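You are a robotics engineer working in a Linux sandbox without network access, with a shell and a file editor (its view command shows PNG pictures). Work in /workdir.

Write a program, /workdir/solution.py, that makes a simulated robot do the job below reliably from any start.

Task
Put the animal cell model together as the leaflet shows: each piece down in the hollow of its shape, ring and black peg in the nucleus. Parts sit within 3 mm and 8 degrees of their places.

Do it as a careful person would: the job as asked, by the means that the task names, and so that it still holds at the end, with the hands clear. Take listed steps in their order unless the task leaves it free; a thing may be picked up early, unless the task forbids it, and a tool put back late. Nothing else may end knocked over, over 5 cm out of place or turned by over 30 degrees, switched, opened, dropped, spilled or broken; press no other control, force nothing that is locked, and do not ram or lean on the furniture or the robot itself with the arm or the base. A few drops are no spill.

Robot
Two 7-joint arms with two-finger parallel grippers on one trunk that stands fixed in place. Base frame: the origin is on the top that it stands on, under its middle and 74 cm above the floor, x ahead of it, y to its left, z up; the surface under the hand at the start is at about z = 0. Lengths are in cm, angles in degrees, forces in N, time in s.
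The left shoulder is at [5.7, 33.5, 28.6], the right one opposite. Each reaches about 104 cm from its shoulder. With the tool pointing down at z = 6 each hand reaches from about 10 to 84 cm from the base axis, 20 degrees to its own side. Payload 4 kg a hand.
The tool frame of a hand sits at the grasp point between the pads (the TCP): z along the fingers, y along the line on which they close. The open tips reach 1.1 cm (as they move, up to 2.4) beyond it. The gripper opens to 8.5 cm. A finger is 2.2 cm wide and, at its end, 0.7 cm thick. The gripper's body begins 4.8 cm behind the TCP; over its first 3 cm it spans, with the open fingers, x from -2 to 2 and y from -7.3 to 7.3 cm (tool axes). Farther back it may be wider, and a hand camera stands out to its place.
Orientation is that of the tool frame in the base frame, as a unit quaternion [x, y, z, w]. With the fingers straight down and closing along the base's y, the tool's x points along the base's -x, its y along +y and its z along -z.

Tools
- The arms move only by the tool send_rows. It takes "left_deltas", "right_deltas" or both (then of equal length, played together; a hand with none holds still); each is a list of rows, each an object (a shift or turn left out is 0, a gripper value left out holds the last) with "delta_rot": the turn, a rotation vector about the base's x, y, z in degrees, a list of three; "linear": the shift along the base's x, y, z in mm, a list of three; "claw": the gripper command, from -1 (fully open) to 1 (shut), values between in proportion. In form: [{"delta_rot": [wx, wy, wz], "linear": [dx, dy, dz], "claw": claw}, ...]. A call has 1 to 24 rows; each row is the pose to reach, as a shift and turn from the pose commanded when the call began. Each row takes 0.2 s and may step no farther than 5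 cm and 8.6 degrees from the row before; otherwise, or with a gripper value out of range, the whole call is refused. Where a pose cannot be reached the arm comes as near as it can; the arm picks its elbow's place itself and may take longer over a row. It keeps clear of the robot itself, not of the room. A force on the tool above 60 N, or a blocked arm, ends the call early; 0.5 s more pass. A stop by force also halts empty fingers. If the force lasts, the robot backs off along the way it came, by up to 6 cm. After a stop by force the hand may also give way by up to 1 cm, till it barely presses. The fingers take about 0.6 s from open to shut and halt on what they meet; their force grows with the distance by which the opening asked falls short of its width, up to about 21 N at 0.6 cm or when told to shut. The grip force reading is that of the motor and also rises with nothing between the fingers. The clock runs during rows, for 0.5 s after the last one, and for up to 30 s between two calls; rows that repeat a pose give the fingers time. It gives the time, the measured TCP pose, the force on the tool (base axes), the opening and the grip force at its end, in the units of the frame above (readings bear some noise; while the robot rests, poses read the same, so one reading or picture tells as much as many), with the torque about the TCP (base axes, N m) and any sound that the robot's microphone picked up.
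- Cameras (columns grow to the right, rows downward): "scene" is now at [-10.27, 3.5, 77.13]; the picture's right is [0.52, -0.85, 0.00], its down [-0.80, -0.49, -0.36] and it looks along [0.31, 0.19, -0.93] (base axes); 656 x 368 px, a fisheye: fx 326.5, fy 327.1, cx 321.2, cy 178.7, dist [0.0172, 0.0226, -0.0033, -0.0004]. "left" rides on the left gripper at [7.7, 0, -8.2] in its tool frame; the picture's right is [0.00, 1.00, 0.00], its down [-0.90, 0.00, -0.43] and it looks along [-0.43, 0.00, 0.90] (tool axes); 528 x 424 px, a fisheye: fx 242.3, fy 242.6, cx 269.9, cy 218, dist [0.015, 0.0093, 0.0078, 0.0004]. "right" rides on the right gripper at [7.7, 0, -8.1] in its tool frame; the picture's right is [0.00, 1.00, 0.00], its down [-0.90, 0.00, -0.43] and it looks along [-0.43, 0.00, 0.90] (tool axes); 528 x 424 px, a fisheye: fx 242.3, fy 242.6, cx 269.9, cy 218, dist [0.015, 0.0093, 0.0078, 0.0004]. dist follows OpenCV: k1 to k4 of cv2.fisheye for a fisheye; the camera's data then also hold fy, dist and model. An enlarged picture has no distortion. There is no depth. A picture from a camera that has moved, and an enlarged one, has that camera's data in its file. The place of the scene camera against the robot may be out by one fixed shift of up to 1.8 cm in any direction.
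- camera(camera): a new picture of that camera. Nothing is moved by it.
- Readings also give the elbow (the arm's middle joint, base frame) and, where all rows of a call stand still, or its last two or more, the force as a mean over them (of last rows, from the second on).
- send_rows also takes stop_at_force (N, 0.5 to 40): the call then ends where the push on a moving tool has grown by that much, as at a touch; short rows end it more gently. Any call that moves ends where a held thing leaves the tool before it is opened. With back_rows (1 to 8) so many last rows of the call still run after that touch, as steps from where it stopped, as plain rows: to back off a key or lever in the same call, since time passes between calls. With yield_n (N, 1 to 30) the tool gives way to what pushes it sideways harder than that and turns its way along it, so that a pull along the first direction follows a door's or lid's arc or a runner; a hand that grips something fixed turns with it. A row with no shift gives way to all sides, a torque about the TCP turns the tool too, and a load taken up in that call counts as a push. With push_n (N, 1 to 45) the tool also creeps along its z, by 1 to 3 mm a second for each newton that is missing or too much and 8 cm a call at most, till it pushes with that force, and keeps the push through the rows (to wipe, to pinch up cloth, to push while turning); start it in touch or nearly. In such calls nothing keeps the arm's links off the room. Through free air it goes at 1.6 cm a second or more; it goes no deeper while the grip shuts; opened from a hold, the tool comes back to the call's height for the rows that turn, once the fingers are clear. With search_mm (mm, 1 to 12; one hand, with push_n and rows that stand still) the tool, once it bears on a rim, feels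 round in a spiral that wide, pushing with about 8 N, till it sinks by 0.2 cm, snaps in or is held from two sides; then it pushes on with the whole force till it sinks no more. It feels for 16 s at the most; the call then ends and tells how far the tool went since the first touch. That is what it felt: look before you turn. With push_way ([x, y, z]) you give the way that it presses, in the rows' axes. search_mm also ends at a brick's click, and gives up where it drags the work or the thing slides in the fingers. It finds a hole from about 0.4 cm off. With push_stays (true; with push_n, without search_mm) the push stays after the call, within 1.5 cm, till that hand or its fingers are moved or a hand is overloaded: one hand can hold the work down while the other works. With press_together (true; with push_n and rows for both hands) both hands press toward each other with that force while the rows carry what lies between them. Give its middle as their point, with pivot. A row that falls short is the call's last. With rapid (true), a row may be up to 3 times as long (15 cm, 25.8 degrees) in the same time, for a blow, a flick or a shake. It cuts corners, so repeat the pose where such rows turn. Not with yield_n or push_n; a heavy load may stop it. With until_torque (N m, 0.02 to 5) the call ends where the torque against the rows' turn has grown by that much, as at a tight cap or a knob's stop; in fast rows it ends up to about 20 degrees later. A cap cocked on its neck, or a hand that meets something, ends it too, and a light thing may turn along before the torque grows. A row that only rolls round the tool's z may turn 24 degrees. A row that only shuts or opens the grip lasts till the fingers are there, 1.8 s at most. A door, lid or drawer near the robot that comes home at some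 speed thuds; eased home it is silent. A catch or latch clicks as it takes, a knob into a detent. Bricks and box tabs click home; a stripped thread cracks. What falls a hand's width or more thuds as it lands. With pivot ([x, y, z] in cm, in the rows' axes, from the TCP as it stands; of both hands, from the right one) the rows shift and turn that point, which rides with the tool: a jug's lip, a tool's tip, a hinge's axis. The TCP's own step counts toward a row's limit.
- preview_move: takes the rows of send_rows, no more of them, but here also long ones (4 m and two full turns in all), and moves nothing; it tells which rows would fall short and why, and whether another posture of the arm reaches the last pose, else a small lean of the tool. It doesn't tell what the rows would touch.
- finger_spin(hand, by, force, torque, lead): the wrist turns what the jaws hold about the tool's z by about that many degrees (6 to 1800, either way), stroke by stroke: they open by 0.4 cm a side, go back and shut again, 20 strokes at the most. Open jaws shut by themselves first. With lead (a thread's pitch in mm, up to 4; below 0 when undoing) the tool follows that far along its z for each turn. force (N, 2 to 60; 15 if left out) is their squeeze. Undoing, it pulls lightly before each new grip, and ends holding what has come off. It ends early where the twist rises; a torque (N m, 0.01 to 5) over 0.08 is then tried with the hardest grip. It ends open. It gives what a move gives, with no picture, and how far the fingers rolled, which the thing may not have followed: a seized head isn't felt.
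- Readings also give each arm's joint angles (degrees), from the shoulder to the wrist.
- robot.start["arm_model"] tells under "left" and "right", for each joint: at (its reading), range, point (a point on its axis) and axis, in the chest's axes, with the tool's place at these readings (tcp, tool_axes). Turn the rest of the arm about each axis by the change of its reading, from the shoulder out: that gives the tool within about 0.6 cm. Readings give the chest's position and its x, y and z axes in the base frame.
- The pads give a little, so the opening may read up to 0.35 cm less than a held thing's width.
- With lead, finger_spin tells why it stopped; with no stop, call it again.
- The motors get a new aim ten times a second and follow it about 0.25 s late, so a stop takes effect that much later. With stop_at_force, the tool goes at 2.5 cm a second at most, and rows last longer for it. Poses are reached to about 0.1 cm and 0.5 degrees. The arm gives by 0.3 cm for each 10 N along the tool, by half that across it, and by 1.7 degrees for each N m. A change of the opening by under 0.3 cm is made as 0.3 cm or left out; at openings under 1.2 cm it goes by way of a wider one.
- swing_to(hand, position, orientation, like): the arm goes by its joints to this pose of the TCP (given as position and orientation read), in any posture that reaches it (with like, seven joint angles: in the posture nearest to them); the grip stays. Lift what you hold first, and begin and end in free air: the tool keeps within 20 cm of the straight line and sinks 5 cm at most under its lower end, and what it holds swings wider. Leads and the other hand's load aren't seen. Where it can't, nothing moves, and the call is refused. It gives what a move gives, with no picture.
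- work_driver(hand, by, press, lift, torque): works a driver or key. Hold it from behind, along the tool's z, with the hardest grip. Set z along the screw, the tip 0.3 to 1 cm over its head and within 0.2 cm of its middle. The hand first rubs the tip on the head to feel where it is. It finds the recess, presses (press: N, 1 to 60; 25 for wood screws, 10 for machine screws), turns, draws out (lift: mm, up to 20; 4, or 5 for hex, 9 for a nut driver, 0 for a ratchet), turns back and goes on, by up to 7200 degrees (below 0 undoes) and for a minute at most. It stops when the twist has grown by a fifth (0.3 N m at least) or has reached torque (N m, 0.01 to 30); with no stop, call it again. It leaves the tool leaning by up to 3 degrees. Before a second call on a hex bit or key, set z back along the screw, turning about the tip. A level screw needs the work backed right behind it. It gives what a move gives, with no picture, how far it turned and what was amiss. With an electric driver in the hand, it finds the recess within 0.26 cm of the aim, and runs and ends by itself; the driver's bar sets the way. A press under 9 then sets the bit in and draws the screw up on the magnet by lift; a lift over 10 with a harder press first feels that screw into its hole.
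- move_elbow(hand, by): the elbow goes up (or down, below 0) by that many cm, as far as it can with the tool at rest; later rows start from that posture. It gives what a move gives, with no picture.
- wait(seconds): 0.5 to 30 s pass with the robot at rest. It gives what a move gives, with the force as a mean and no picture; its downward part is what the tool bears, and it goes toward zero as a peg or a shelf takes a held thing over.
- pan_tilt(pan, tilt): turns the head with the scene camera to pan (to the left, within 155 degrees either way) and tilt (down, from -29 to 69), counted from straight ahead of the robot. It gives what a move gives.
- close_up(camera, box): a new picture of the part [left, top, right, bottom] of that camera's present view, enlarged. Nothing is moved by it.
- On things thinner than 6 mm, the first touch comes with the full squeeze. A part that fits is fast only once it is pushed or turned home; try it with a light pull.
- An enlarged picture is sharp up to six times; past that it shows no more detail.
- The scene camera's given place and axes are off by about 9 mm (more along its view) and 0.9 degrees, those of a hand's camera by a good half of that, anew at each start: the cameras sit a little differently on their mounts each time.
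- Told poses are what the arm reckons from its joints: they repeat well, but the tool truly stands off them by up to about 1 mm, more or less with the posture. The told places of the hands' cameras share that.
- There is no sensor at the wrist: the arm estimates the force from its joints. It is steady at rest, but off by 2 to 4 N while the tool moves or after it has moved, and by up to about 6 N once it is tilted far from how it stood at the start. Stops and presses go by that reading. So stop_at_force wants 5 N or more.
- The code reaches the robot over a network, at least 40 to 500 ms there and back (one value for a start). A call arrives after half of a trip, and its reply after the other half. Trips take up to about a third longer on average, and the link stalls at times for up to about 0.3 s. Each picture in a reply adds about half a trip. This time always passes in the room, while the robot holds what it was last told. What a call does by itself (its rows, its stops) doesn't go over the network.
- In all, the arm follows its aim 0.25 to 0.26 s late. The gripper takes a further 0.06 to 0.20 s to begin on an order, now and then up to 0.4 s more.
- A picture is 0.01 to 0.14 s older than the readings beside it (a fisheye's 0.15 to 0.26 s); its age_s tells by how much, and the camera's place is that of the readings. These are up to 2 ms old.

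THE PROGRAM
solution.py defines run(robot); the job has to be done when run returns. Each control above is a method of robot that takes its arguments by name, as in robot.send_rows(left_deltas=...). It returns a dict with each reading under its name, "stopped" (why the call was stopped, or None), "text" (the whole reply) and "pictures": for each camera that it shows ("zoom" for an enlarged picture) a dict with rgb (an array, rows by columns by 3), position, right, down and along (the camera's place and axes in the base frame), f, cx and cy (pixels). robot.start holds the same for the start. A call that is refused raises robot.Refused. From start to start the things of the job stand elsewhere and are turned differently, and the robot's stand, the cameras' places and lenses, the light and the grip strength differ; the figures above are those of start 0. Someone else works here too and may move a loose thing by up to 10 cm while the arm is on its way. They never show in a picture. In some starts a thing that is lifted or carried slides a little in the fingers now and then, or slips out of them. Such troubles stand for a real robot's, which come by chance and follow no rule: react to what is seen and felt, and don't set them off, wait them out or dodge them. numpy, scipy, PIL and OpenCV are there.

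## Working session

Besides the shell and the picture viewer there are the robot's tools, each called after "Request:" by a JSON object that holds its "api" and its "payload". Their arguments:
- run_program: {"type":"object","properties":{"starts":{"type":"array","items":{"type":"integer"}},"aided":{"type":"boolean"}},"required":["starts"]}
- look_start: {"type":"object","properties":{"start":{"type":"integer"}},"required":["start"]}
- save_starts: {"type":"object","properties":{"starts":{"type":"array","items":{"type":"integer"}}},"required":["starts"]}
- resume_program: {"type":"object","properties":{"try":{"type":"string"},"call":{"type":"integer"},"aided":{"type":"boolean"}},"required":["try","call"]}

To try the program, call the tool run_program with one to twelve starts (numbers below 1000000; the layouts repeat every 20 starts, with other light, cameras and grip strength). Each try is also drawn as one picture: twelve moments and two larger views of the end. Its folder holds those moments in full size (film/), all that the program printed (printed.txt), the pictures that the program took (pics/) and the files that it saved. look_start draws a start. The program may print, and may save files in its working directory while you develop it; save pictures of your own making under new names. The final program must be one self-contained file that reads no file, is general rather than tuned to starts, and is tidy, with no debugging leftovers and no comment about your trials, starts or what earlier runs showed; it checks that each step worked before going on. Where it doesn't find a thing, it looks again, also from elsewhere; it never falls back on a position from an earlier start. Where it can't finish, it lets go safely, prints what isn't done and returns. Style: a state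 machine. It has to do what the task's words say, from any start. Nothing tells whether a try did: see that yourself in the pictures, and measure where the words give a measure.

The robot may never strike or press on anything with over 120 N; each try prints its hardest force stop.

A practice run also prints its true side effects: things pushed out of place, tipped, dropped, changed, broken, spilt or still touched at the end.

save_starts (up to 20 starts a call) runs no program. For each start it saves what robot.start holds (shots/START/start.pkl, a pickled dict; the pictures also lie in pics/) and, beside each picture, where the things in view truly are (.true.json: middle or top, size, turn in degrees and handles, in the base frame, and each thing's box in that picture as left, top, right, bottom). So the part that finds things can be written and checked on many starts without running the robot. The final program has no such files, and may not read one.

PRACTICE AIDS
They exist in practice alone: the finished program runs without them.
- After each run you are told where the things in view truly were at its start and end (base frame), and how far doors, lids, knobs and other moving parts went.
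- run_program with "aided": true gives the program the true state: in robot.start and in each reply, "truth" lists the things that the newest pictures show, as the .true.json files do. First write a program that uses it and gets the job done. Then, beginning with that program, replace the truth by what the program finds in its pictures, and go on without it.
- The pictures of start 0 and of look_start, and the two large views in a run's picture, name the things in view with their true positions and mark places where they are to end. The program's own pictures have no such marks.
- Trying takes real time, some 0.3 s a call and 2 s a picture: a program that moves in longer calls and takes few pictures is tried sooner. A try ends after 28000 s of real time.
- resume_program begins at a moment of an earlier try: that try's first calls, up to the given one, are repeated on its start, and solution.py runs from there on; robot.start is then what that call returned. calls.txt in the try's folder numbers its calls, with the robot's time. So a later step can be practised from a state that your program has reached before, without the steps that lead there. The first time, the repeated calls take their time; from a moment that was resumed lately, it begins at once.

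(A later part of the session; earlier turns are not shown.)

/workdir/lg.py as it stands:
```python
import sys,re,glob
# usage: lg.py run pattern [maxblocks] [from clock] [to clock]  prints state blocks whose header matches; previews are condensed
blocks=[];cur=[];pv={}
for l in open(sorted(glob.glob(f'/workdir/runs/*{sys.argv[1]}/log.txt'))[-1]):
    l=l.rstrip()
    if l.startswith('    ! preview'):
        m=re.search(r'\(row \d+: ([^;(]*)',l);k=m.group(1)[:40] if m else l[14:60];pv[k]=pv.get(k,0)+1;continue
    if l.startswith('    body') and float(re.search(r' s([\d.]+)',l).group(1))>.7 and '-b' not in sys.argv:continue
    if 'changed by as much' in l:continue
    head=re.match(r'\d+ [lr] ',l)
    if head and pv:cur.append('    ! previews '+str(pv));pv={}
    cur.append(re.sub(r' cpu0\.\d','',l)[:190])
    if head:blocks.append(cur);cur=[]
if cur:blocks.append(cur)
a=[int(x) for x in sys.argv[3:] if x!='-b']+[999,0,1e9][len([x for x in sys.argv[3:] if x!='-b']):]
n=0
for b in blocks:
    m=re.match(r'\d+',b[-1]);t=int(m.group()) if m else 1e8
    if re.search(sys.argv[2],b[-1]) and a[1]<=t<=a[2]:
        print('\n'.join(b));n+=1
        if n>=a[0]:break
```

Request:
{"api": "run_program", "payload": {"starts": [102,103,104,107,110,112,114,115,117,119,9,18], "aided": true}}

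```text
start 102: the program ran to its end; ended at 722 s after 509 calls; force stops 0; side effects: none; picture: runs/011_start102/film.png
truly, at the start (base frame, cm): model nucleus middle [34.3, 44.5, 1.8], turned 175.0 degrees; rough reticulum middle [44.9, 37.5, 1.9], turned -83.0 degrees; smooth reticulum middle [48.4, -13.5, 1.9], turned -12.0 degrees; golgi body middle [45.4, -33.2, 1.9], turned 51.0 degrees; model mitochondrion middle [19.1, 44.3, 1.3], turned 95.0 degrees; model mitochondrion middle [34.5, -13.0, 1.9], turned 77.0 degrees; model mitochondrion middle [20.0, -32.0, 1.7], turned 7.0 degrees; model lysosome middle [28.7, 37.4, 1.9], turned 39.0 degrees; model lysosome middle [30.7, -23.0, 1.9], turned -90.0 degrees; model peroxisome middle [31.8, -33.2, 1.9], turned -126.0 degrees; model vacuole middle [19.8, 25.1, 1.3], turned 168.0 degrees; model centrosome middle [21.2, -13.6, 1.9], turned 65.0 degrees; chromatin ring middle [36.9, 31.4, 1.6], turned -155.0 degrees; model nucleolus middle [35.4, 38.0, 2.2], turned 55.0 degrees; cell model body middle [35.0, 7.0, 1.7], turned -90.0 degrees; leaflet middle [62.5, 7.0, 13.3], turned -90.0 degrees
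truly, at the end (base frame, cm): model nucleus middle [35.6, 8.8, 3.6], turned 112.0 degrees; rough reticulum middle [39.4, 11.0, 3.7], turned -61.0 degrees; smooth reticulum middle [40.7, 1.5, 3.7], turned -110.0 degrees; golgi body middle [33.9, 1.6, 3.7], turned 170.0 degrees; model mitochondrion middle [36.6, -3.6, 3.7], turned -156.0 degrees; model mitochondrion middle [27.4, 5.6, 3.7], turned 95.0 degrees; model mitochondrion middle [33.7, 18.7, 3.7], turned 10.0 degrees; model lysosome middle [40.2, 16.8, 3.7], turned -36.0 degrees; model lysosome middle [31.4, -3.7, 3.7], turned -46.0 degrees; model peroxisome middle [28.7, 0.2, 3.7], turned -20.0 degrees; model vacuole middle [29.2, 15.7, 3.7], turned -125.0 degrees; model centrosome middle [29.3, 11.0, 3.7], turned -75.0 degrees; chromatin ring middle [35.7, 8.8, 5.0], turned 159.0 degrees; model nucleolus middle [35.7, 8.9, 5.6], turned -5.0 degrees; cell model body middle [35.0, 7.0, 1.7], turned -90.0 degrees; parts board middle [35.4, 39.2, 0.3], turned -94.0 degrees
14 seated; clock 721 real 623 nucl:grasp>DROPP nucl:dropp>CHOOS lyso:grasp>DROPP lyso:dropp>CHOOS

start 103: the program ran to its end; ended at 653 s after 480 calls; force stops 0; side effects: none; picture: runs/011_start103/film.png
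truly, at the start (base frame, cm): model nucleus middle [31.0, 30.0, 1.8], turned -104.0 degrees; rough reticulum middle [46.0, 34.1, 1.9], turned -156.0 degrees; smooth reticulum middle [51.4, -21.5, 1.5], turned -156.0 degrees; golgi body middle [44.7, -34.3, 1.9], turned 58.0 degrees; model mitochondrion middle [29.1, 50.6, 1.7], turned 98.0 degrees; model mitochondrion middle [42.3, -27.1, 1.9], turned 55.0 degrees; model mitochondrion middle [23.1, -26.9, 1.9], turned -151.0 degrees; model lysosome middle [22.2, 31.5, 1.9], turned -113.0 degrees; model lysosome middle [30.6, -20.6, 1.9], turned -96.0 degrees; model peroxisome middle [36.9, -33.5, 1.9], turned -100.0 degrees; model vacuole middle [26.2, 42.2, 1.9], turned -85.0 degrees; model centrosome middle [28.5, -13.1, 1.9], turned -150.0 degrees; chromatin ring middle [35.8, 43.0, 1.6], turned -106.0 degrees; model nucleolus middle [37.0, 50.8, 1.6], turned 2.0 degrees; cell model body middle [29.0, 8.4, 1.7], turned 21.0 degrees; leaflet middle [62.0, 4.9, 13.3], turned -91.0 degrees
truly, at the end (base frame, cm): model nucleus middle [27.1, 8.4, 3.6], turned -174.0 degrees; rough reticulum middle [23.8, 11.3, 3.7], turned 51.0 degrees; smooth reticulum middle [32.2, 15.8, 3.7], turned 1.0 degrees; golgi body middle [34.5, 9.4, 3.7], turned -79.0 degrees; model mitochondrion middle [38.4, 13.7, 3.7], turned -45.0 degrees; model mitochondrion middle [18.6, 3.1, 3.7], turned 121.0 degrees; model mitochondrion middle [33.0, 1.9, 3.7], turned -155.0 degrees; model lysosome middle [17.9, 9.9, 3.7], turned -79.0 degrees; model lysosome middle [40.3, 8.8, 3.7], turned -77.0 degrees; model peroxisome middle [37.7, 4.9, 3.7], turned -90.0 degrees; model vacuole middle [22.9, 0.0, 3.7], turned 165.0 degrees; model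 centrosome middle [27.3, 1.8, 3.7], turned 36.0 degrees; chromatin ring middle [27.2, 8.4, 5.0], turned 124.0 degrees; model nucleolus middle [27.2, 8.4, 5.6], turned -157.0 degrees; cell model body middle [29.0, 8.4, 1.7], turned 21.0 degrees; parts board middle [35.0, 37.5, 0.3], turned -90.0 degrees
14 seated; clock 653 real 584 pero:inser>ALIGN

start 104: the program ran to its end; ended at 741 s after 537 calls; force stops 0; side effects: none; picture: runs/011_start104/film.png
truly, at the start (base frame, cm): model nucleus middle [23.6, 27.9, 1.8], turned -134.0 degrees; rough reticulum middle [46.9, 39.6, 1.9], turned -108.0 degrees; smooth reticulum middle [48.2, -31.6, 1.9], turned -113.0 degrees; golgi body middle [44.8, -39.5, 1.9], turned -54.0 degrees; model mitochondrion middle [40.2, 37.0, 1.9], turned 104.0 degrees; model mitochondrion middle [38.6, -32.6, 1.9], turned -92.0 degrees; model mitochondrion middle [41.1, -46.8, 1.5], turned 158.0 degrees; model lysosome middle [44.1, 30.4, 1.9], turned 103.0 degrees; model lysosome middle [30.8, -32.1, 1.9], turned -96.0 degrees; model peroxisome middle [38.4, -40.3, 1.9], turned -113.0 degrees; model vacuole middle [27.7, 19.8, 1.9], turned 55.0 degrees; model centrosome middle [23.7, -41.2, 1.9], turned 140.0 degrees; chromatin ring middle [20.8, 37.0, 1.4], turned -39.0 degrees; model nucleolus middle [44.1, 16.2, 2.2], turned -28.0 degrees; cell model body middle [27.5, -2.8, 1.7], turned 163.0 degrees; leaflet middle [62.5, -3.0, 13.3], turned -90.0 degrees
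truly, at the end (base frame, cm): model nucleus middle [28.9, -4.0, 3.6], turned 148.0 degrees; rough reticulum middle [30.0, -8.3, 3.7], turned -166.0 degrees; smooth reticulum middle [20.4, -6.8, 3.7], turned 144.0 degrees; golgi body middle [22.4, -0.4, 3.7], turned 63.0 degrees; model mitochondrion middle [16.9, -1.3, 3.7], turned 98.0 degrees; model mitochondrion middle [39.1, -4.8, 3.7], turned -96.0 degrees; model mitochondrion middle [28.2, 4.7, 3.7], turned -12.0 degrees; model lysosome middle [18.2, 3.6, 3.7], turned -3.0 degrees; model lysosome middle [35.3, -10.7, 3.7], turned -87.0 degrees; model peroxisome middle [22.7, 5.1, 3.7], turned -67.0 degrees; model vacuole middle [37.4, 0.2, 3.7], turned -52.0 degrees; model centrosome middle [32.8, 1.6, 3.7], turned 178.0 degrees; chromatin ring middle [28.9, -4.0, 5.0], turned -38.0 degrees; model nucleolus middle [29.0, -3.9, 5.6], turned -77.0 degrees; cell model body middle [27.5, -2.8, 1.7], turned 163.0 degrees; parts board middle [35.3, -32.6, 0.3], turned -96.0 degrees
14 seated; clock 741 real 636 pero:revie>CHOOS chro:inspe>CHOOS

start 107: the program ran to its end; ended at 689 s after 546 calls; force stops 0; side effects: none; picture: runs/011_start107/film.png
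truly, at the start (base frame, cm): model nucleus middle [20.7, 41.5, 1.8], turned -89.0 degrees; rough reticulum middle [41.8, 44.0, 1.9], turned -178.0 degrees; smooth reticulum middle [51.3, -24.5, 1.5], turned -163.0 degrees; golgi body middle [43.9, -34.5, 1.9], turned -120.0 degrees; model mitochondrion middle [33.7, 24.7, 1.9], turned -174.0 degrees; model mitochondrion middle [43.1, -27.2, 1.9], turned 33.0 degrees; model mitochondrion middle [21.8, -28.5, 1.9], turned 161.0 degrees; model lysosome middle [19.3, 26.6, 1.3], turned 104.0 degrees; model lysosome middle [52.0, -34.0, 1.3], turned 98.0 degrees; model peroxisome middle [31.9, -37.6, 1.9], turned -29.0 degrees; model vacuole middle [31.4, 40.3, 1.9], turned 10.0 degrees; model centrosome middle [29.7, -22.0, 1.9], turned 70.0 degrees; chromatin ring middle [40.2, 22.9, 1.6], turned 170.0 degrees; model nucleolus middle [34.4, 32.5, 2.2], turned -94.0 degrees; cell model body middle [36.1, 1.0, 1.7], turned 85.0 degrees; leaflet middle [61.7, 4.1, 13.3], turned -88.0 degrees
truly, at the end (base frame, cm): model nucleus middle [35.3, -0.7, 3.6], turned -76.0 degrees; rough reticulum middle [31.3, -2.5, 3.7], turned 116.0 degrees; smooth reticulum middle [30.8, 7.1, 3.7], turned 65.0 degrees; golgi body middle [37.5, 6.4, 3.7], turned -15.0 degrees; model mitochondrion middle [36.4, -10.7, 3.7], turned -175.0 degrees; model mitochondrion middle [35.3, 11.7, 3.7], turned 20.0 degrees; model mitochondrion middle [43.7, 1.8, 3.7], turned -89.0 degrees; model lysosome middle [40.5, 11.4, 3.7], turned 25.0 degrees; model lysosome middle [30.0, -8.3, 3.7], turned -175.0 degrees; model peroxisome middle [42.9, 7.3, 3.7], turned 35.0 degrees; model vacuole middle [41.0, -8.1, 3.7], turned 51.0 degrees; model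 centrosome middle [41.5, -3.4, 3.7], turned 100.0 degrees; chromatin ring middle [35.2, -0.7, 5.0], turned 105.0 degrees; model nucleolus middle [35.2, -0.7, 5.6], turned 162.0 degrees; cell model body middle [36.1, 1.0, 1.7], turned 85.0 degrees; parts board middle [35.0, 32.5, 0.3], turned -90.0 degrees
14 seated; clock 689 real 608 lyso:carry>DROPP lyso:dropp>CHOOS lyso:inser>ALIGN vacu:carry>DROPP vacu:dropp>CHOOS vacu:carry>DROPP vacu:dropp>CHOOS vacu:carry>SET_D vacu:set_d>INSPE

start 110: the program ran to its end; ended at 682 s after 473 calls; force stops 0; side effects: none; picture: runs/011_start110/film.png
truly, at the start (base frame, cm): model nucleus middle [20.8, 27.9, 1.8], turned 76.0 degrees; rough reticulum middle [45.6, 46.4, 1.8], turned 159.0 degrees; smooth reticulum middle [36.5, -15.0, 1.9], turned 142.0 degrees; golgi body middle [41.6, -31.6, 1.9], turned 56.0 degrees; model mitochondrion middle [32.9, 41.2, 1.9], turned 66.0 degrees; model mitochondrion middle [27.8, -14.7, 1.9], turned 58.0 degrees; model mitochondrion middle [21.6, -17.5, 1.9], turned 159.0 degrees; model lysosome middle [30.5, 46.7, 1.9], turned 0.0 degrees; model lysosome middle [25.5, -23.5, 1.9], turned -90.0 degrees; model peroxisome middle [28.9, -34.2, 1.9], turned 176.0 degrees; model vacuole middle [15.7, 43.4, 1.9], turned -74.0 degrees; model centrosome middle [24.2, -36.6, 1.6], turned -69.0 degrees; chromatin ring middle [19.6, 35.4, 1.6], turned 47.0 degrees; model nucleolus middle [30.0, 50.8, 1.6], turned -37.0 degrees; cell model body middle [23.3, 5.0, 1.7], turned -12.0 degrees; leaflet middle [56.7, 5.7, 13.3], turned -92.0 degrees
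truly, at the end (base frame, cm): model nucleus middle [21.7, 6.0, 3.6], turned 63.0 degrees; rough reticulum middle [20.5, 10.1, 3.7], turned 18.0 degrees; smooth reticulum middle [30.0, 9.5, 3.7], turned -32.0 degrees; golgi body middle [28.5, 2.9, 3.7], turned -112.0 degrees; model mitochondrion middle [11.6, 6.2, 3.7], turned 88.0 degrees; model mitochondrion middle [23.2, -2.6, 3.7], turned 172.0 degrees; model mitochondrion middle [34.0, 4.4, 3.7], turned -77.0 degrees; model lysosome middle [14.8, 12.1, 3.7], turned -13.0 degrees; model lysosome middle [33.0, -0.7, 3.7], turned -80.0 degrees; model peroxisome middle [28.6, -2.5, 3.7], turned 178.0 degrees; model vacuole middle [13.6, 1.3, 3.7], turned 133.0 degrees; model centrosome middle [18.2, 0.3, 3.7], turned 3.0 degrees; chromatin ring middle [21.7, 6.0, 5.0], turned -10.0 degrees; model nucleolus middle [21.7, 5.9, 5.6], turned 146.0 degrees; cell model body middle [23.3, 5.0, 1.7], turned -12.0 degrees; parts board middle [29.6, 37.7, 0.3], turned -91.0 degrees
14 seated; clock 682 real 598 lyso:grasp>INSPE lyso:inspe>CHOOS

start 112: the program ran to its end; ended at 781 s after 556 calls; force stops 0; side effects: none; picture: runs/011_start112/film.png
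truly, at the start (base frame, cm): model nucleus middle [18.8, 25.0, 1.8], turned 142.0 degrees; rough reticulum middle [39.8, 32.2, 1.9], turned -98.0 degrees; smooth reticulum middle [36.1, -25.2, 1.9], turned 90.0 degrees; golgi body middle [37.0, -41.9, 1.9], turned 110.0 degrees; model mitochondrion middle [26.7, 32.2, 1.9], turned 52.0 degrees; model mitochondrion middle [36.1, -34.2, 1.9], turned -2.0 degrees; model mitochondrion middle [19.5, -44.4, 1.9], turned 84.0 degrees; model lysosome middle [29.7, 14.3, 1.5], turned 8.0 degrees; model lysosome middle [30.5, -39.3, 1.9], turned -47.0 degrees; model peroxisome middle [46.4, -43.7, 1.3], turned -27.0 degrees; model vacuole middle [16.7, 17.5, 1.9], turned -160.0 degrees; model centrosome middle [19.0, -24.0, 1.9], turned 15.0 degrees; chromatin ring middle [16.0, 39.2, 1.4], turned -111.0 degrees; model nucleolus middle [27.8, 18.0, 2.2], turned -1.0 degrees; cell model body middle [30.0, -3.0, 1.7], turned -90.0 degrees; leaflet middle [56.7, -1.7, 13.3], turned -93.0 degrees
truly, at the end (base frame, cm): model nucleus middle [30.6, -1.3, 3.6], turned 67.0 degrees; rough reticulum middle [34.4, 0.9, 3.7], turned -60.0 degrees; smooth reticulum middle [35.7, -8.6, 3.7], turned -110.0 degrees; golgi body middle [29.0, -8.5, 3.7], turned 169.0 degrees; model mitochondrion middle [28.6, 8.7, 3.7], turned 9.0 degrees; model mitochondrion middle [22.4, -4.4, 3.7], turned 95.0 degrees; model mitochondrion middle [31.5, -13.7, 3.7], turned -155.0 degrees; model lysosome middle [35.2, 6.8, 3.7], turned -1.0 degrees; model lysosome middle [26.4, -13.7, 3.7], turned -33.0 degrees; model peroxisome middle [23.7, -9.8, 3.7], turned -20.0 degrees; model vacuole middle [24.2, 5.7, 3.7], turned -125.0 degrees; model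 centrosome middle [24.2, 0.9, 3.7], turned -75.0 degrees; chromatin ring middle [30.7, -1.3, 5.0], turned -151.0 degrees; model nucleolus middle [30.7, -1.3, 5.6], turned -58.0 degrees; cell model body middle [30.0, -3.0, 1.7], turned -90.0 degrees; parts board middle [30.0, -33.5, 0.3], turned -90.0 degrees
14 seated; clock 781 real 671 chro:plan>INSPE blac:carry>DROPP blac:dropp>CHOOS mito:inser>ALIGN mito:plan>INSPE lyso:inser>ALIGN vacu:align>CARRY

start 114: the program ran to its end; ended at 571 s after 449 calls; force stops 0; side effects: none; picture: runs/011_start114/film.png
truly, at the start (base frame, cm): model nucleus middle [34.1, 35.2, 1.8], turned 83.0 degrees; rough reticulum middle [35.9, 47.6, 1.9], turned 106.0 degrees; smooth reticulum middle [50.8, -21.4, 1.6], turned -75.0 degrees; golgi body middle [48.7, -29.0, 1.9], turned -92.0 degrees; model mitochondrion middle [21.5, 42.9, 1.9], turned 121.0 degrees; model mitochondrion middle [47.2, -13.3, 1.9], turned -27.0 degrees; model mitochondrion middle [31.0, -36.2, 1.7], turned -125.0 degrees; model lysosome middle [40.6, 36.7, 1.9], turned 142.0 degrees; model lysosome middle [44.4, -33.3, 1.9], turned -157.0 degrees; model peroxisome middle [36.9, -28.7, 1.9], turned -5.0 degrees; model vacuole middle [19.3, 24.3, 1.3], turned -34.0 degrees; model centrosome middle [22.8, -17.1, 1.9], turned -65.0 degrees; chromatin ring middle [25.6, 35.6, 1.6], turned 37.0 degrees; model nucleolus middle [27.7, 47.6, 2.2], turned 16.0 degrees; cell model body middle [34.9, 7.0, 1.7], turned -90.0 degrees; parts board middle [35.0, -23.5, 0.3], turned -90.0 degrees
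truly, at the end (base frame, cm): model nucleus middle [35.6, 8.7, 3.6], turned -8.0 degrees; rough reticulum middle [39.4, 11.0, 3.7], turned -61.0 degrees; smooth reticulum middle [40.8, 1.5, 3.7], turned -110.0 degrees; golgi body middle [34.1, 1.5, 3.7], turned 170.0 degrees; model mitochondrion middle [27.4, 5.5, 3.7], turned 95.0 degrees; model mitochondrion middle [33.6, 18.6, 3.7], turned 10.0 degrees; model mitochondrion middle [36.6, -3.6, 3.7], turned -155.0 degrees; model lysosome middle [40.2, 16.7, 3.7], turned 98.0 degrees; model lysosome middle [31.4, -3.7, 3.7], turned -159.0 degrees; model peroxisome middle [28.8, 0.2, 3.7], turned 40.0 degrees; model vacuole middle [29.3, 15.6, 3.7], turned 55.0 degrees; model centrosome middle [29.2, 11.0, 3.7], turned -75.0 degrees; chromatin ring middle [35.6, 8.6, 5.0], turned 36.0 degrees; model nucleolus middle [35.7, 8.7, 5.6], turned -75.0 degrees; cell model body middle [34.9, 7.0, 1.7], turned -90.0 degrees; parts board middle [33.5, 39.5, 0.3], turned -84.0 degrees
14 seated; clock 571 real 519

start 115: the program ran to its end; ended at 862 s after 506 calls; force stops 0; side effects: none; picture: runs/011_start115/film.png
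truly, at the start (base frame, cm): model nucleus middle [30.7, 22.7, 1.8], turned -24.0 degrees; rough reticulum middle [40.2, 38.2, 1.9], turned -95.0 degrees; smooth reticulum middle [47.3, -28.9, 1.6], turned -56.0 degrees; golgi body middle [30.9, -38.6, 1.9], turned 89.0 degrees; model mitochondrion middle [24.7, 33.3, 1.9], turned -174.0 degrees; model mitochondrion middle [31.0, -28.2, 1.9], turned 93.0 degrees; model mitochondrion middle [23.6, -16.3, 1.8], turned 86.0 degrees; model lysosome middle [44.2, 27.8, 1.9], turned 118.0 degrees; model lysosome middle [38.1, -38.0, 1.9], turned 31.0 degrees; model peroxisome middle [44.6, -39.2, 1.9], turned -138.0 degrees; model vacuole middle [16.1, 45.6, 1.6], turned 144.0 degrees; model centrosome middle [17.9, -23.1, 1.9], turned 34.0 degrees; chromatin ring middle [16.8, 35.6, 1.6], turned -83.0 degrees; model nucleolus middle [29.8, 32.2, 2.2], turned -35.0 degrees; cell model body middle [21.6, 4.7, 1.7], turned 179.0 degrees; leaflet middle [57.5, 2.0, 13.3], turned -90.0 degrees
truly, at the end (base frame, cm): model nucleus middle [23.2, 4.0, 3.6], turned -85.0 degrees; rough reticulum middle [25.4, 0.2, 3.7], turned -150.0 degrees; smooth reticulum middle [15.8, -1.0, 3.7], turned 159.0 degrees; golgi body middle [16.0, 5.7, 3.7], turned 79.0 degrees; model mitochondrion middle [33.2, 5.9, 3.7], turned -81.0 degrees; model mitochondrion middle [10.8, 3.2, 3.7], turned 115.0 degrees; model mitochondrion middle [20.1, 12.2, 3.7], turned 7.0 degrees; model lysosome middle [31.3, -0.6, 3.7], turned 27.0 degrees; model lysosome middle [10.9, 8.4, 3.7], turned 60.0 degrees; model peroxisome middle [14.7, 11.1, 3.7], turned -111.0 degrees; model vacuole middle [30.4, 10.2, 3.7], turned -37.0 degrees; model centrosome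 middle [25.6, 10.4, 3.7], turned -166.0 degrees; chromatin ring middle [23.2, 4.0, 5.0], turned -54.0 degrees; model nucleolus middle [23.2, 4.0, 5.6], turned -80.0 degrees; cell model body middle [21.6, 4.7, 1.7], turned 179.0 degrees; parts board middle [30.6, 33.1, 0.3], turned -87.0 degrees
14 seated; clock 862 real 692 pero:carry>DROPP pero:dropp>CHOOS

start 117: the program ran to its end; ended at 1228 s after 852 calls; force stops 0; side effects: none; picture: runs/011_start117/film.png
truly, at the start (base frame, cm): model nucleus middle [41.8, 35.1, 1.8], turned 87.0 degrees; rough reticulum middle [20.8, 34.5, 1.7], turned 103.0 degrees; smooth reticulum middle [47.8, -10.8, 1.9], turned 77.0 degrees; golgi body middle [49.7, -27.0, 1.9], turned -123.0 degrees; model mitochondrion middle [46.6, 44.5, 1.9], turned 43.0 degrees; model mitochondrion middle [35.3, -16.6, 1.9], turned -13.0 degrees; model mitochondrion middle [29.2, -10.0, 1.9], turned -64.0 degrees; model lysosome middle [27.8, 48.3, 1.9], turned -1.0 degrees; model lysosome middle [30.5, -18.5, 1.9], turned -90.0 degrees; model peroxisome middle [36.8, -26.4, 1.9], turned 80.0 degrees; model vacuole middle [21.6, 44.6, 1.9], turned -44.0 degrees; model centrosome middle [23.6, -12.7, 1.9], turned -75.0 degrees; chromatin ring middle [21.8, 53.4, 1.5], turned 77.0 degrees; model nucleolus middle [46.3, 50.6, 2.2], turned 146.0 degrees; cell model body middle [33.8, 11.2, 1.7], turned -89.0 degrees; parts board middle [35.0, -18.5, 0.3], turned -90.0 degrees
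truly, at the end (base frame, cm): model nucleus middle [34.3, 13.0, 3.6], turned 9.0 degrees; rough reticulum middle [14.2, 29.8, 1.3], turned 80.0 degrees; smooth reticulum middle [39.6, 5.8, 3.7], turned -108.0 degrees; golgi body middle [32.9, 5.7, 3.7], turned 171.0 degrees; model mitochondrion middle [35.6, 0.6, 3.7], turned -154.0 degrees; model mitochondrion middle [26.3, 9.6, 3.7], turned 96.0 degrees; model mitochondrion middle [32.1, 22.8, 3.7], turned 11.0 degrees; model lysosome middle [38.8, 21.2, 3.7], turned -75.0 degrees; model lysosome middle [30.5, 0.4, 3.7], turned -90.0 degrees; model peroxisome middle [27.7, 4.2, 3.7], turned 41.0 degrees; model vacuole middle [27.9, 19.9, 3.7], turned -123.0 degrees; model centrosome middle [28.0, 15.1, 3.7], turned -74.0 degrees; chromatin ring middle [34.4, 13.0, 5.0], turned -89.0 degrees; model nucleolus middle [34.5, 13.0, 5.6], turned 57.0 degrees; cell model body middle [33.8, 11.2, 1.7], turned -89.0 degrees; parts board middle [35.6, 42.0, 0.3], turned -87.0 degrees
13 seated; clock 1228 real 913 nucl:grasp>INSPE nucl:inspe>CHOOS roug:grasp>DROPP roug:dropp>CHOOS roug:grasp>DROPP roug:dropp>CHOOS roug:choos>SEEK roug:seek>CHOOS roug:choos>SEEK roug:seek>CHOOS roug:inspe>INSPE roug:plan>CHOOS roug:plan>INSPE roug:plan>CHOOS roug:plan>INSPE roug:plan>CHOOS pero:revie>CHOOS roug:plan>INSPE roug:plan>CHOOS roug:plan>INSPE roug:inspe>CHOOS roug:revie>CHOOS roug:choos>SEEK roug:seek>CHOOS roug:choos>SEEK roug:seek>CHOOS roug:plan>INSPE roug:plan>CHOOS roug:plan>INSPE roug:plan>CHOOS roug:revie

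start 119: the program ran to its end; ended at 889 s after 527 calls; force stops 0; side effects: none; picture: runs/011_start119/film.png
truly, at the start (base frame, cm): model nucleus middle [16.9, 28.6, 1.8], turned 24.0 degrees; rough reticulum middle [43.4, 43.8, 1.8], turned -49.0 degrees; smooth reticulum middle [35.0, -13.9, 1.3], turned 95.0 degrees; golgi body middle [38.2, -39.1, 1.9], turned 56.0 degrees; model mitochondrion middle [14.7, 45.0, 1.3], turned -114.0 degrees; model mitochondrion middle [27.0, -20.6, 1.9], turned 154.0 degrees; model mitochondrion middle [16.6, -22.5, 1.9], turned -165.0 degrees; model lysosome middle [41.1, 28.3, 1.9], turned 13.0 degrees; model lysosome middle [47.3, -36.6, 1.3], turned -36.0 degrees; model peroxisome middle [27.0, -36.8, 1.9], turned -110.0 degrees; model vacuole middle [43.4, 21.7, 1.9], turned 172.0 degrees; model centrosome middle [14.2, -40.3, 1.6], turned 156.0 degrees; chromatin ring middle [23.4, 45.3, 1.4], turned 78.0 degrees; model nucleolus middle [33.1, 24.2, 2.2], turned 85.0 degrees; cell model body middle [23.0, 3.5, 1.7], turned 170.0 degrees; leaflet middle [57.4, 1.2, 13.3], turned -89.0 degrees
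truly, at the end (base frame, cm): model nucleus middle [24.6, 2.5, 3.6], turned 49.0 degrees; rough reticulum middle [26.2, -1.6, 3.7], turned -160.0 degrees; smooth reticulum middle [16.5, -1.3, 3.7], turned 151.0 degrees; golgi body middle [17.8, 5.3, 3.7], turned 69.0 degrees; model mitochondrion middle [12.3, 3.6, 3.7], turned 105.0 degrees; model mitochondrion middle [34.7, 2.7, 3.7], turned -90.0 degrees; model mitochondrion middle [22.9, 11.1, 3.7], turned -5.0 degrees; model lysosome middle [31.8, -3.4, 3.7], turned -88.0 degrees; model lysosome middle [13.1, 8.9, 3.7], turned -43.0 degrees; model peroxisome middle [17.3, 10.9, 3.7], turned 0.0 degrees; model vacuole middle [32.6, 7.6, 3.7], turned 135.0 degrees; model centrosome middle [27.9, 8.4, 3.7], turned -175.0 degrees; chromatin ring middle [24.6, 2.5, 5.0], turned -98.0 degrees; model nucleolus middle [24.6, 2.5, 5.6], turned 31.0 degrees; cell model body middle [23.0, 3.5, 1.7], turned 170.0 degrees; parts board middle [30.0, 32.5, 0.3], turned -90.0 degrees
14 seated; clock 889 real 720 cent:grasp>INSPE cent:inspe>CHOOS cent:carry>SET_D cent:set_d>INSPE mito:carry>SET_D mito:set_d>INSPE

start 9: the program ran to its end; ended at 1185 s after 865 calls; force stops 0; side effects: none; picture: runs/011_start9/film.png
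truly, at the start (base frame, cm): model nucleus middle [33.9, 19.3, 1.8], turned 82.0 degrees; rough reticulum middle [38.5, 37.3, 1.9], turned 101.0 degrees; smooth reticulum middle [43.3, -30.7, 1.9], turned -9.0 degrees; golgi body middle [43.0, -41.2, 1.9], turned -70.0 degrees; model mitochondrion middle [30.9, 31.2, 1.9], turned 36.0 degrees; model mitochondrion middle [29.7, -23.7, 1.9], turned -60.0 degrees; model mitochondrion middle [25.6, -47.4, 1.1], turned -159.0 degrees; model lysosome middle [43.2, 23.4, 1.9], turned -68.0 degrees; model lysosome middle [25.5, -33.5, 1.9], turned -90.0 degrees; model peroxisome middle [30.6, -41.3, 1.9], turned 123.0 degrees; model vacuole middle [18.2, 30.7, 1.9], turned -99.0 degrees; model centrosome middle [22.3, -21.6, 1.9], turned -39.0 degrees; chromatin ring middle [22.0, 16.8, 1.6], turned 33.0 degrees; model nucleolus middle [23.0, 25.3, 2.2], turned -42.0 degrees; cell model body middle [25.9, -1.9, 1.7], turned -168.0 degrees; leaflet middle [57.5, -3.0, 13.3], turned -90.0 degrees
truly, at the end (base frame, cm): model nucleus middle [27.7, -2.2, 3.6], turned 18.0 degrees; rough reticulum middle [30.7, -5.3, 3.7], turned -138.0 degrees; smooth reticulum middle [21.7, -8.7, 3.7], turned 172.0 degrees; golgi body middle [20.3, -2.1, 3.7], turned 92.0 degrees; model mitochondrion middle [22.9, 5.1, 3.7], turned 18.0 degrees; model mitochondrion middle [37.1, 1.9, 3.7], turned -67.0 degrees; model mitochondrion middle [15.9, -5.6, 3.7], turned 128.0 degrees; model lysosome middle [14.8, -0.7, 3.7], turned 169.0 degrees; model lysosome middle [36.7, -4.9, 3.7], turned -108.0 degrees; model peroxisome middle [17.9, 2.9, 3.7], turned 142.0 degrees; model vacuole middle [33.2, 5.4, 3.7], turned -23.0 degrees; model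 centrosome middle [28.5, 4.6, 3.7], turned -152.0 degrees; chromatin ring middle [27.7, -2.1, 5.0], turned -15.0 degrees; model nucleolus middle [27.7, -2.1, 5.6], turned -106.0 degrees; cell model body middle [25.9, -1.9, 1.7], turned -168.0 degrees; parts board middle [30.0, -33.5, 0.3], turned -90.0 degrees
14 seated; clock 1185 real 1033 golg:inspe>INSPE mito:carry>SET_D mito:set_d>INSPE vacu:carry>SET_D vacu:set_d>INSPE pero:align>CARRY pero:align>CARRY pero:align>CARRY pero:align>PUT_B pero:put_b>SET_D pero:set_d>INSPE pero:align>CARRY pero:align>CARRY pero:align>CARRY pero:align>PUT_B pero:put_b>SET_D pero:set_d>INSPE pero:align>CARRY pero:align>CARRY pero:align>CARRY pero:align>PUT_B pero:put_b>SET_D pero:set_d>INSPE pero:align>CARRY pero:align>CARRY pero:align>CARRY pero:align>PUT_B pero:put_b>SET_D pero:set_d>INSPE pero:al

start 18: the program ran to its end; ended at 823 s after 569 calls; force stops 0; side effects: none; picture: runs/011_start18/film.png
truly, at the start (base frame, cm): model nucleus middle [33.4, 31.5, 1.8], turned 43.0 degrees; rough reticulum middle [41.0, 51.0, 1.9], turned -83.0 degrees; smooth reticulum middle [27.6, -11.0, 1.9], turned 162.0 degrees; golgi body middle [32.1, -25.6, 1.9], turned 0.0 degrees; model mitochondrion middle [30.5, 52.0, 1.9], turned -13.0 degrees; model mitochondrion middle [43.9, -1.8, 1.3], turned -88.0 degrees; model mitochondrion middle [19.5, -22.4, 1.9], turned -166.0 degrees; model lysosome middle [20.7, 40.3, 1.9], turned 54.0 degrees; model lysosome middle [25.5, -18.5, 1.9], turned -90.0 degrees; model peroxisome middle [46.4, -28.3, 1.3], turned 15.0 degrees; model vacuole middle [18.2, 51.7, 1.9], turned -106.0 degrees; model centrosome middle [16.7, -11.7, 1.9], turned -157.0 degrees;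 chromatin ring middle [24.2, 32.4, 1.6], turned 103.0 degrees; model nucleolus middle [46.5, 38.0, 0.8], turned -95.0 degrees; cell model body middle [22.4, 12.9, 1.7], turned 4.0 degrees; leaflet middle [56.8, 8.2, 13.3], turned -89.0 degrees
truly, at the end (base frame, cm): model nucleus middle [20.6, 13.4, 3.6], turned -44.0 degrees; rough reticulum middle [18.1, 17.1, 3.7], turned 34.0 degrees; smooth reticulum middle [27.5, 19.0, 3.7], turned -16.0 degrees; golgi body middle [28.0, 12.4, 3.7], turned -97.0 degrees; model mitochondrion middle [24.3, 5.5, 3.7], turned -171.0 degrees; model mitochondrion middle [32.8, 15.2, 3.7], turned -61.0 degrees; model mitochondrion middle [10.9, 10.8, 3.7], turned 104.0 degrees; model lysosome middle [33.3, 10.1, 3.7], turned -2.0 degrees; model lysosome middle [12.2, 17.6, 3.7], turned 3.0 degrees; model peroxisome middle [29.6, 7.2, 3.7], turned 74.0 degrees; model vacuole middle [14.0, 6.7, 3.7], turned 144.0 degrees; model centrosome middle [18.8, 7.0, 3.7], turned 19.0 degrees; chromatin ring middle [20.6, 13.5, 5.0], turned 106.0 degrees; model nucleolus middle [20.6, 13.5, 5.6], turned 63.0 degrees; cell model body middle [22.4, 12.9, 1.7], turned 4.0 degrees; parts board middle [30.1, 41.5, 0.3], turned -92.0 degrees
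14 seated; clock 823 real 710 blac:carry>SET_D blac:set_d>INSPE blac:inspe>INSPE blac:inser>ALIGN mito:carry>PUT_B mito:put_b>SET_D mito:set_d>INSPE mito:align>PUT_B mito:put_b>SET_D mito:set_d>INSPE mito:grasp>INSPE lyso:plan>INSPE
```

```bash
cd /workdir && python3 lg.py 011_start117 'rough' 22 | cut -c1-170
```

```text
203 r rough  choose->INSPECT [21.0, 35.0, 2.0]
    fit [46, 47] q0.89 [19.72, 34.18, 1.57] lean 12
213 r rough  inspect->PLAN
213 r rough  plan->GRASP SPOT [16.0, 16.0] tilt -14/-20 w2.46 +1.7/1.2 c14.5
    refit [48] rough  q0.91 n160 [-0.07, -0.02, -0.0] [-0.0, -0.0, 0.0]
    feel True [0.03, 0.01, -0.05] F [0.3, 0.0, -0.4] w 4.16
    grip 0 -> 2.39 36.3
    ! send_rows stopped in row 6 (right hand): the held thing left the tool; the commanded pose is now the measured one
228 r rough  grasp->DROPPED
The rough reticulum slipped from the fingers.
    grip 2.99 -> 3.01 0.1
    ! previews {'the arm would meet the other arm': 1}
240 r rough  dropped->CHOOSE
240 r rough  choose->INSPECT [21.0, 33.0, 2.0]
    fit [50, 51] q0.89 [19.18, 33.04, 1.51] lean 7
245 r rough  inspect->PLAN cpu1.0
245 r rough  plan->GRASP SPOT [16.0, 16.0] tilt 21/20 w2.45 +1.7/1.2 c14.1
    refit [52] rough  q0.89 n190 [0.03, -0.03, 0.0] [0.0, 0.0, -0.0]
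    feel True [-0.02, -0.08, -0.01] F [-0.5, -0.4, -0.7] w 4.19
    grip 0 -> 2.39 36.0
    ! send_rows stopped in row 6 (right hand): the held thing left the tool; the commanded pose is now the measured one
256 r rough  grasp->DROPPED
The rough reticulum slipped from the fingers.
    grip 2.99 -> 3.01 0.0
    ! no view right [18.0, 33.0, 2.0]
259 r rough  dropped->CHOOSE
259 r rough  choose->SEEK
    ! no view right [20.0, 11.0, 2.0]
    ! no view right [48.0, 11.0, 2.0]
259 r rough  seek->CHOOSE
259 r rough  choose->SEEK
    ! no view right [33.0, 11.0, 1.0]
    ! no view right [33.0, -10.0, 1.0]
    ! no view right [33.0, -30.0, 1.0]
    ! no view right [33.0, -45.0, 1.0]
swing_to was refused: it found no way there; nothing moved
    ! home failed right
swing_to was refused: it found no way there; nothing moved
285 r rough  seek->CHOOSE cpu4.1
285 r rough  choose->INSPECT [14.0, 30.0, 2.0]
    ! no view right [14.0, 30.0, 2.0]
292 l rough  inspect->INSPECT
    fit [65, 66] q0.76 [15.39, 29.56, 1.36] lean 180
    fit [65, 66, 67, 68] q0.72 [15.38, 29.54, 1.37] lean 180
314 l rough  inspect->PLAN cpu2.3
314 l rough  plan->CHOOSE
322 r rough  choose->INSPECT [13.0, 30.0, 2.0]
    fit [69, 70] q0.82 [15.43, 29.56, 1.32] lean 180
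    fit [69, 70, 71, 72] q0.80 [15.42, 29.56, 1.32] lean 180
344 r rough  inspect->PLAN cpu2.4
353 l rough  plan->INSPECT
    fit [73, 74] q0.65 [15.43, 29.54, 1.3] lean 0
367 l rough  inspect->PLAN
```

```bash
cd /workdir && python3 lg.py 011_start9 'peroxi.*align' 5 -b | cut -c1-170; echo ...; python3 lg.py 011_start9 'peroxi' 300 -b | tail -32 | cut -c1-170
```

```text
    held 119 peroxi q0.93 n18 [-0.0, 0.03, 0.01] [0.1, -0.9, 0.0]
    body [119] [0.1, 0.02, 0.02] -0.1 s0.97 n64
    feel True [0.0, -0.04, -0.01] F [0.0, -0.1, 1.4] w 2.16
    held 120 peroxi q0.88 n18 [0.0, -0.0, -0.01] [0.1, 0.4, 0.1]
    body [120] [0.03, 0.03, 0.0] 0.0 s0.61 n25
    body [120, 121] [-0.04, 0.12, 0.02] 0.5 s0.29 n31
    body [122] [0.23, 0.09, -0.0] -0.4 s0.43 n222
    body [122] [-0.06, -0.01, -0.08] -0.0 s0.83 n131
    body [122] [-0.06, 0.0, -0.0] -0.0 s0.84 n132
658 r peroxi align->CARRY
    held 123 peroxi q0.92 n19 [-0.05, 0.0, 0.29] [0.0, -0.2, 0.0]
    body [123] [0.12, -0.02, 0.02] -0.1 s0.94 n62
    feel True [-0.04, -0.04, -0.11] F [1.8, 0.0, 1.0] w 2.16
    held 124 peroxi q0.83 n19 [0.01, -0.01, -0.02] [-0.0, 0.4, 0.1]
    body [124] [-0.02, -0.01, -0.0] -0.0 s0.61 n25
    body [124, 125] [-0.08, 0.18, 0.01] 0.7 s0.36 n40
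    body [126] [0.21, 0.09, -0.0] -0.4 s0.44 n226
    body [126] [-0.06, -0.01, -0.06] -0.1 s0.80 n126
    body [126] [-0.05, 0.01, -0.0] -0.1 s0.83 n130
670 r peroxi align->CARRY
    held 127 peroxi q0.95 n19 [0.01, -0.01, -0.0] [0.0, -0.5, -0.1]
    body [127] [0.1, -0.04, 0.03] -0.0 s0.97 n66
    feel True [0.04, -0.04, -0.08] F [-0.2, -0.1, 1.7] w 2.16
    held 128 peroxi q0.84 n19 [0.05, -0.01, 0.01] [0.0, 0.3, 0.1]
    body [128] [-0.02, 0.05, -0.01] 0.0 s0.62 n26
    body [128, 129] [-0.04, 0.17, 0.0] 0.5 s0.38 n42
    body [130] [0.24, 0.1, -0.0] -0.4 s0.42 n218
    body [130] [-0.07, -0.01, -0.1] -0.0 s0.81 n126
    body [130] [-0.06, 0.0, -0.0] -0.0 s0.79 n123
682 r peroxi align->CARRY
    held 131 peroxi q0.94 n19 [-0.05, 0.01, -0.03] [0.0, -0.4, -0.1]
    body [131] [0.11, -0.07, 0.02] -0.1 s0.97 n67
    feel True [0.01, 0.02, -0.03] F [-0.5, 0.3, 1.6] w 2.16
    held 132 peroxi q0.87 n19 [0.01, 0.0, -0.01] [0.0, 0.6, 0.0]
    body [132] [0.01, 0.02, -0.0] -0.0 s0.56 n23
    body [132, 133] [-0.08, 0.23, 0.0] 0.6 s0.32 n40
    body [134] [0.22, 0.1, -0.0] -0.4 s0.43 n221
    body [134] [-0.06, -0.01, -0.07] -0.0 s0.80 n127
    body [134] [-0.05, 0.0, -0.0] -0.0 s0.82 n130
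694 r peroxi align->PUT_BACK
    held 139 peroxi q0.92 n19 [-0.01, -0.0, 0.01] [-0.0, -0.5, 0.1]
    body [139] [0.12, -0.09, 0.02] -0.1 s0.97 n62
    feel True [-0.04, -0.03, -0.01] F [0.1, 0.0, 0.6] w 2.16
    held 140 peroxi q0.88 n19 [0.04, -0.01, 0.01] [0.0, 0.4, 0.1]
    body [140] [-0.01, 0.04, -0.0] -0.0 s0.61 n25
    body [140, 141] [-0.08, 0.21, 0.01] 0.5 s0.34 n38
    body [142] [0.17, 0.08, -0.0] -0.4 s0.44 n226
    body [142] [-0.05, -0.0, -0.02] -0.1 s0.79 n123
    body [142] [-0.05, 0.01, -0.0] -0.1 s0.81 n126
737 r peroxi align->CARRY
...
    body [245] [0.0, 0.03, 0.01] 0.1 s0.99 n111
    refit [245] lysoso q0.73 n45 [0.05, 0.07, 0.0] [0.0, 0.0, -0.0]
    refit [245] lysoso q0.73 n45 [0.05, 0.07, 0.0] [0.0, 0.0, -0.0]
    body [245] [-0.0, -0.0, 0.0] 0.0 s0.99 n111
    refit [245] vacuol q0.67 n56 [-0.01, -0.05, 0.0] [0.0, -0.0, 1.4]
    refit [245] vacuol q0.66 n58 [-0.01, -0.05, 0.0] [0.0, -0.0, 1.3]
    body [254] [0.0, -0.05, -0.03] -0.1 s1.00 n93
    refit [254] smooth q0.59 n94 [-0.01, 0.05, 0.0] [-0.0, 0.0, 0.4]
    refit [254] smooth q0.59 n94 [-0.01, 0.05, 0.0] [-0.0, 0.0, 0.4]
    body [254] [-0.0, -0.0, -0.01] -0.0 s1.00 n94
    refit [254] golgi  q0.54 n75 [0.01, -0.03, 0.0] [0.0, -0.0, 0.3]
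    refit [254] golgi  q0.54 n75 [0.01, -0.03, 0.0] [0.0, -0.0, 0.3]
    body [255, 256] [-0.01, 0.01, 0.01] 0.2 s0.98 n52
    refit [255, 256] golgi  q0.77 n186 [-0.02, 0.01, -0.01] [-0.1, -0.1, 0.2]
    refit [255, 256] golgi  q0.78 n186 [-0.02, 0.01, -0.01] [-0.1, -0.1, 0.2]
    body [254] [0.01, -0.01, -0.01] -0.2 s1.00 n94
    refit [254] mitoch q0.57 n50 [-0.0, -0.04, 0.0] [-0.0, -0.0, 0.4]
    refit [254] mitoch q0.57 n50 [-0.0, -0.04, 0.0] [-0.0, -0.0, 0.4]
    body [254] [-0.0, -0.0, -0.0] -0.0 s0.99 n93
    refit [254] mitoch q0.52 n56 [0.04, 0.07, 0.0] [0.0, -0.0, 0.4]
    refit [254] mitoch q0.52 n56 [0.04, 0.07, 0.0] [0.0, -0.0, 0.4]
    body [257, 258] [0.02, 0.02, 0.06] 0.0 s1.00 n81
    refit [257, 258] mitoch q0.62 n138 [0.05, 0.06, -0.01] [0.6, -0.3, 0.5]
    refit [257, 258] mitoch q0.62 n138 [0.05, 0.06, -0.01] [0.6, -0.3, 0.5]
    body [254] [-0.02, -0.02, -0.05] -0.0 s1.00 n93
    refit [254] lysoso q0.76 n42 [0.06, -0.03, -0.0] [-0.0, 0.0, -0.0]
    refit [254] lysoso q0.76 n42 [0.06, -0.03, -0.0] [-0.0, 0.0, -0.0]
    body [254] [-0.0, -0.0, -0.01] 0.0 s1.00 n94
    refit [254] peroxi q0.69 n49 [0.01, 0.07, 0.0] [0.0, -0.0, -1.4]
    refit [254] peroxi q0.69 n49 [0.01, 0.07, 0.0] [0.0, -0.0, -1.5]
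1182 r peroxi review->PARK cpu2.7
1185 r peroxi park->DONE
```

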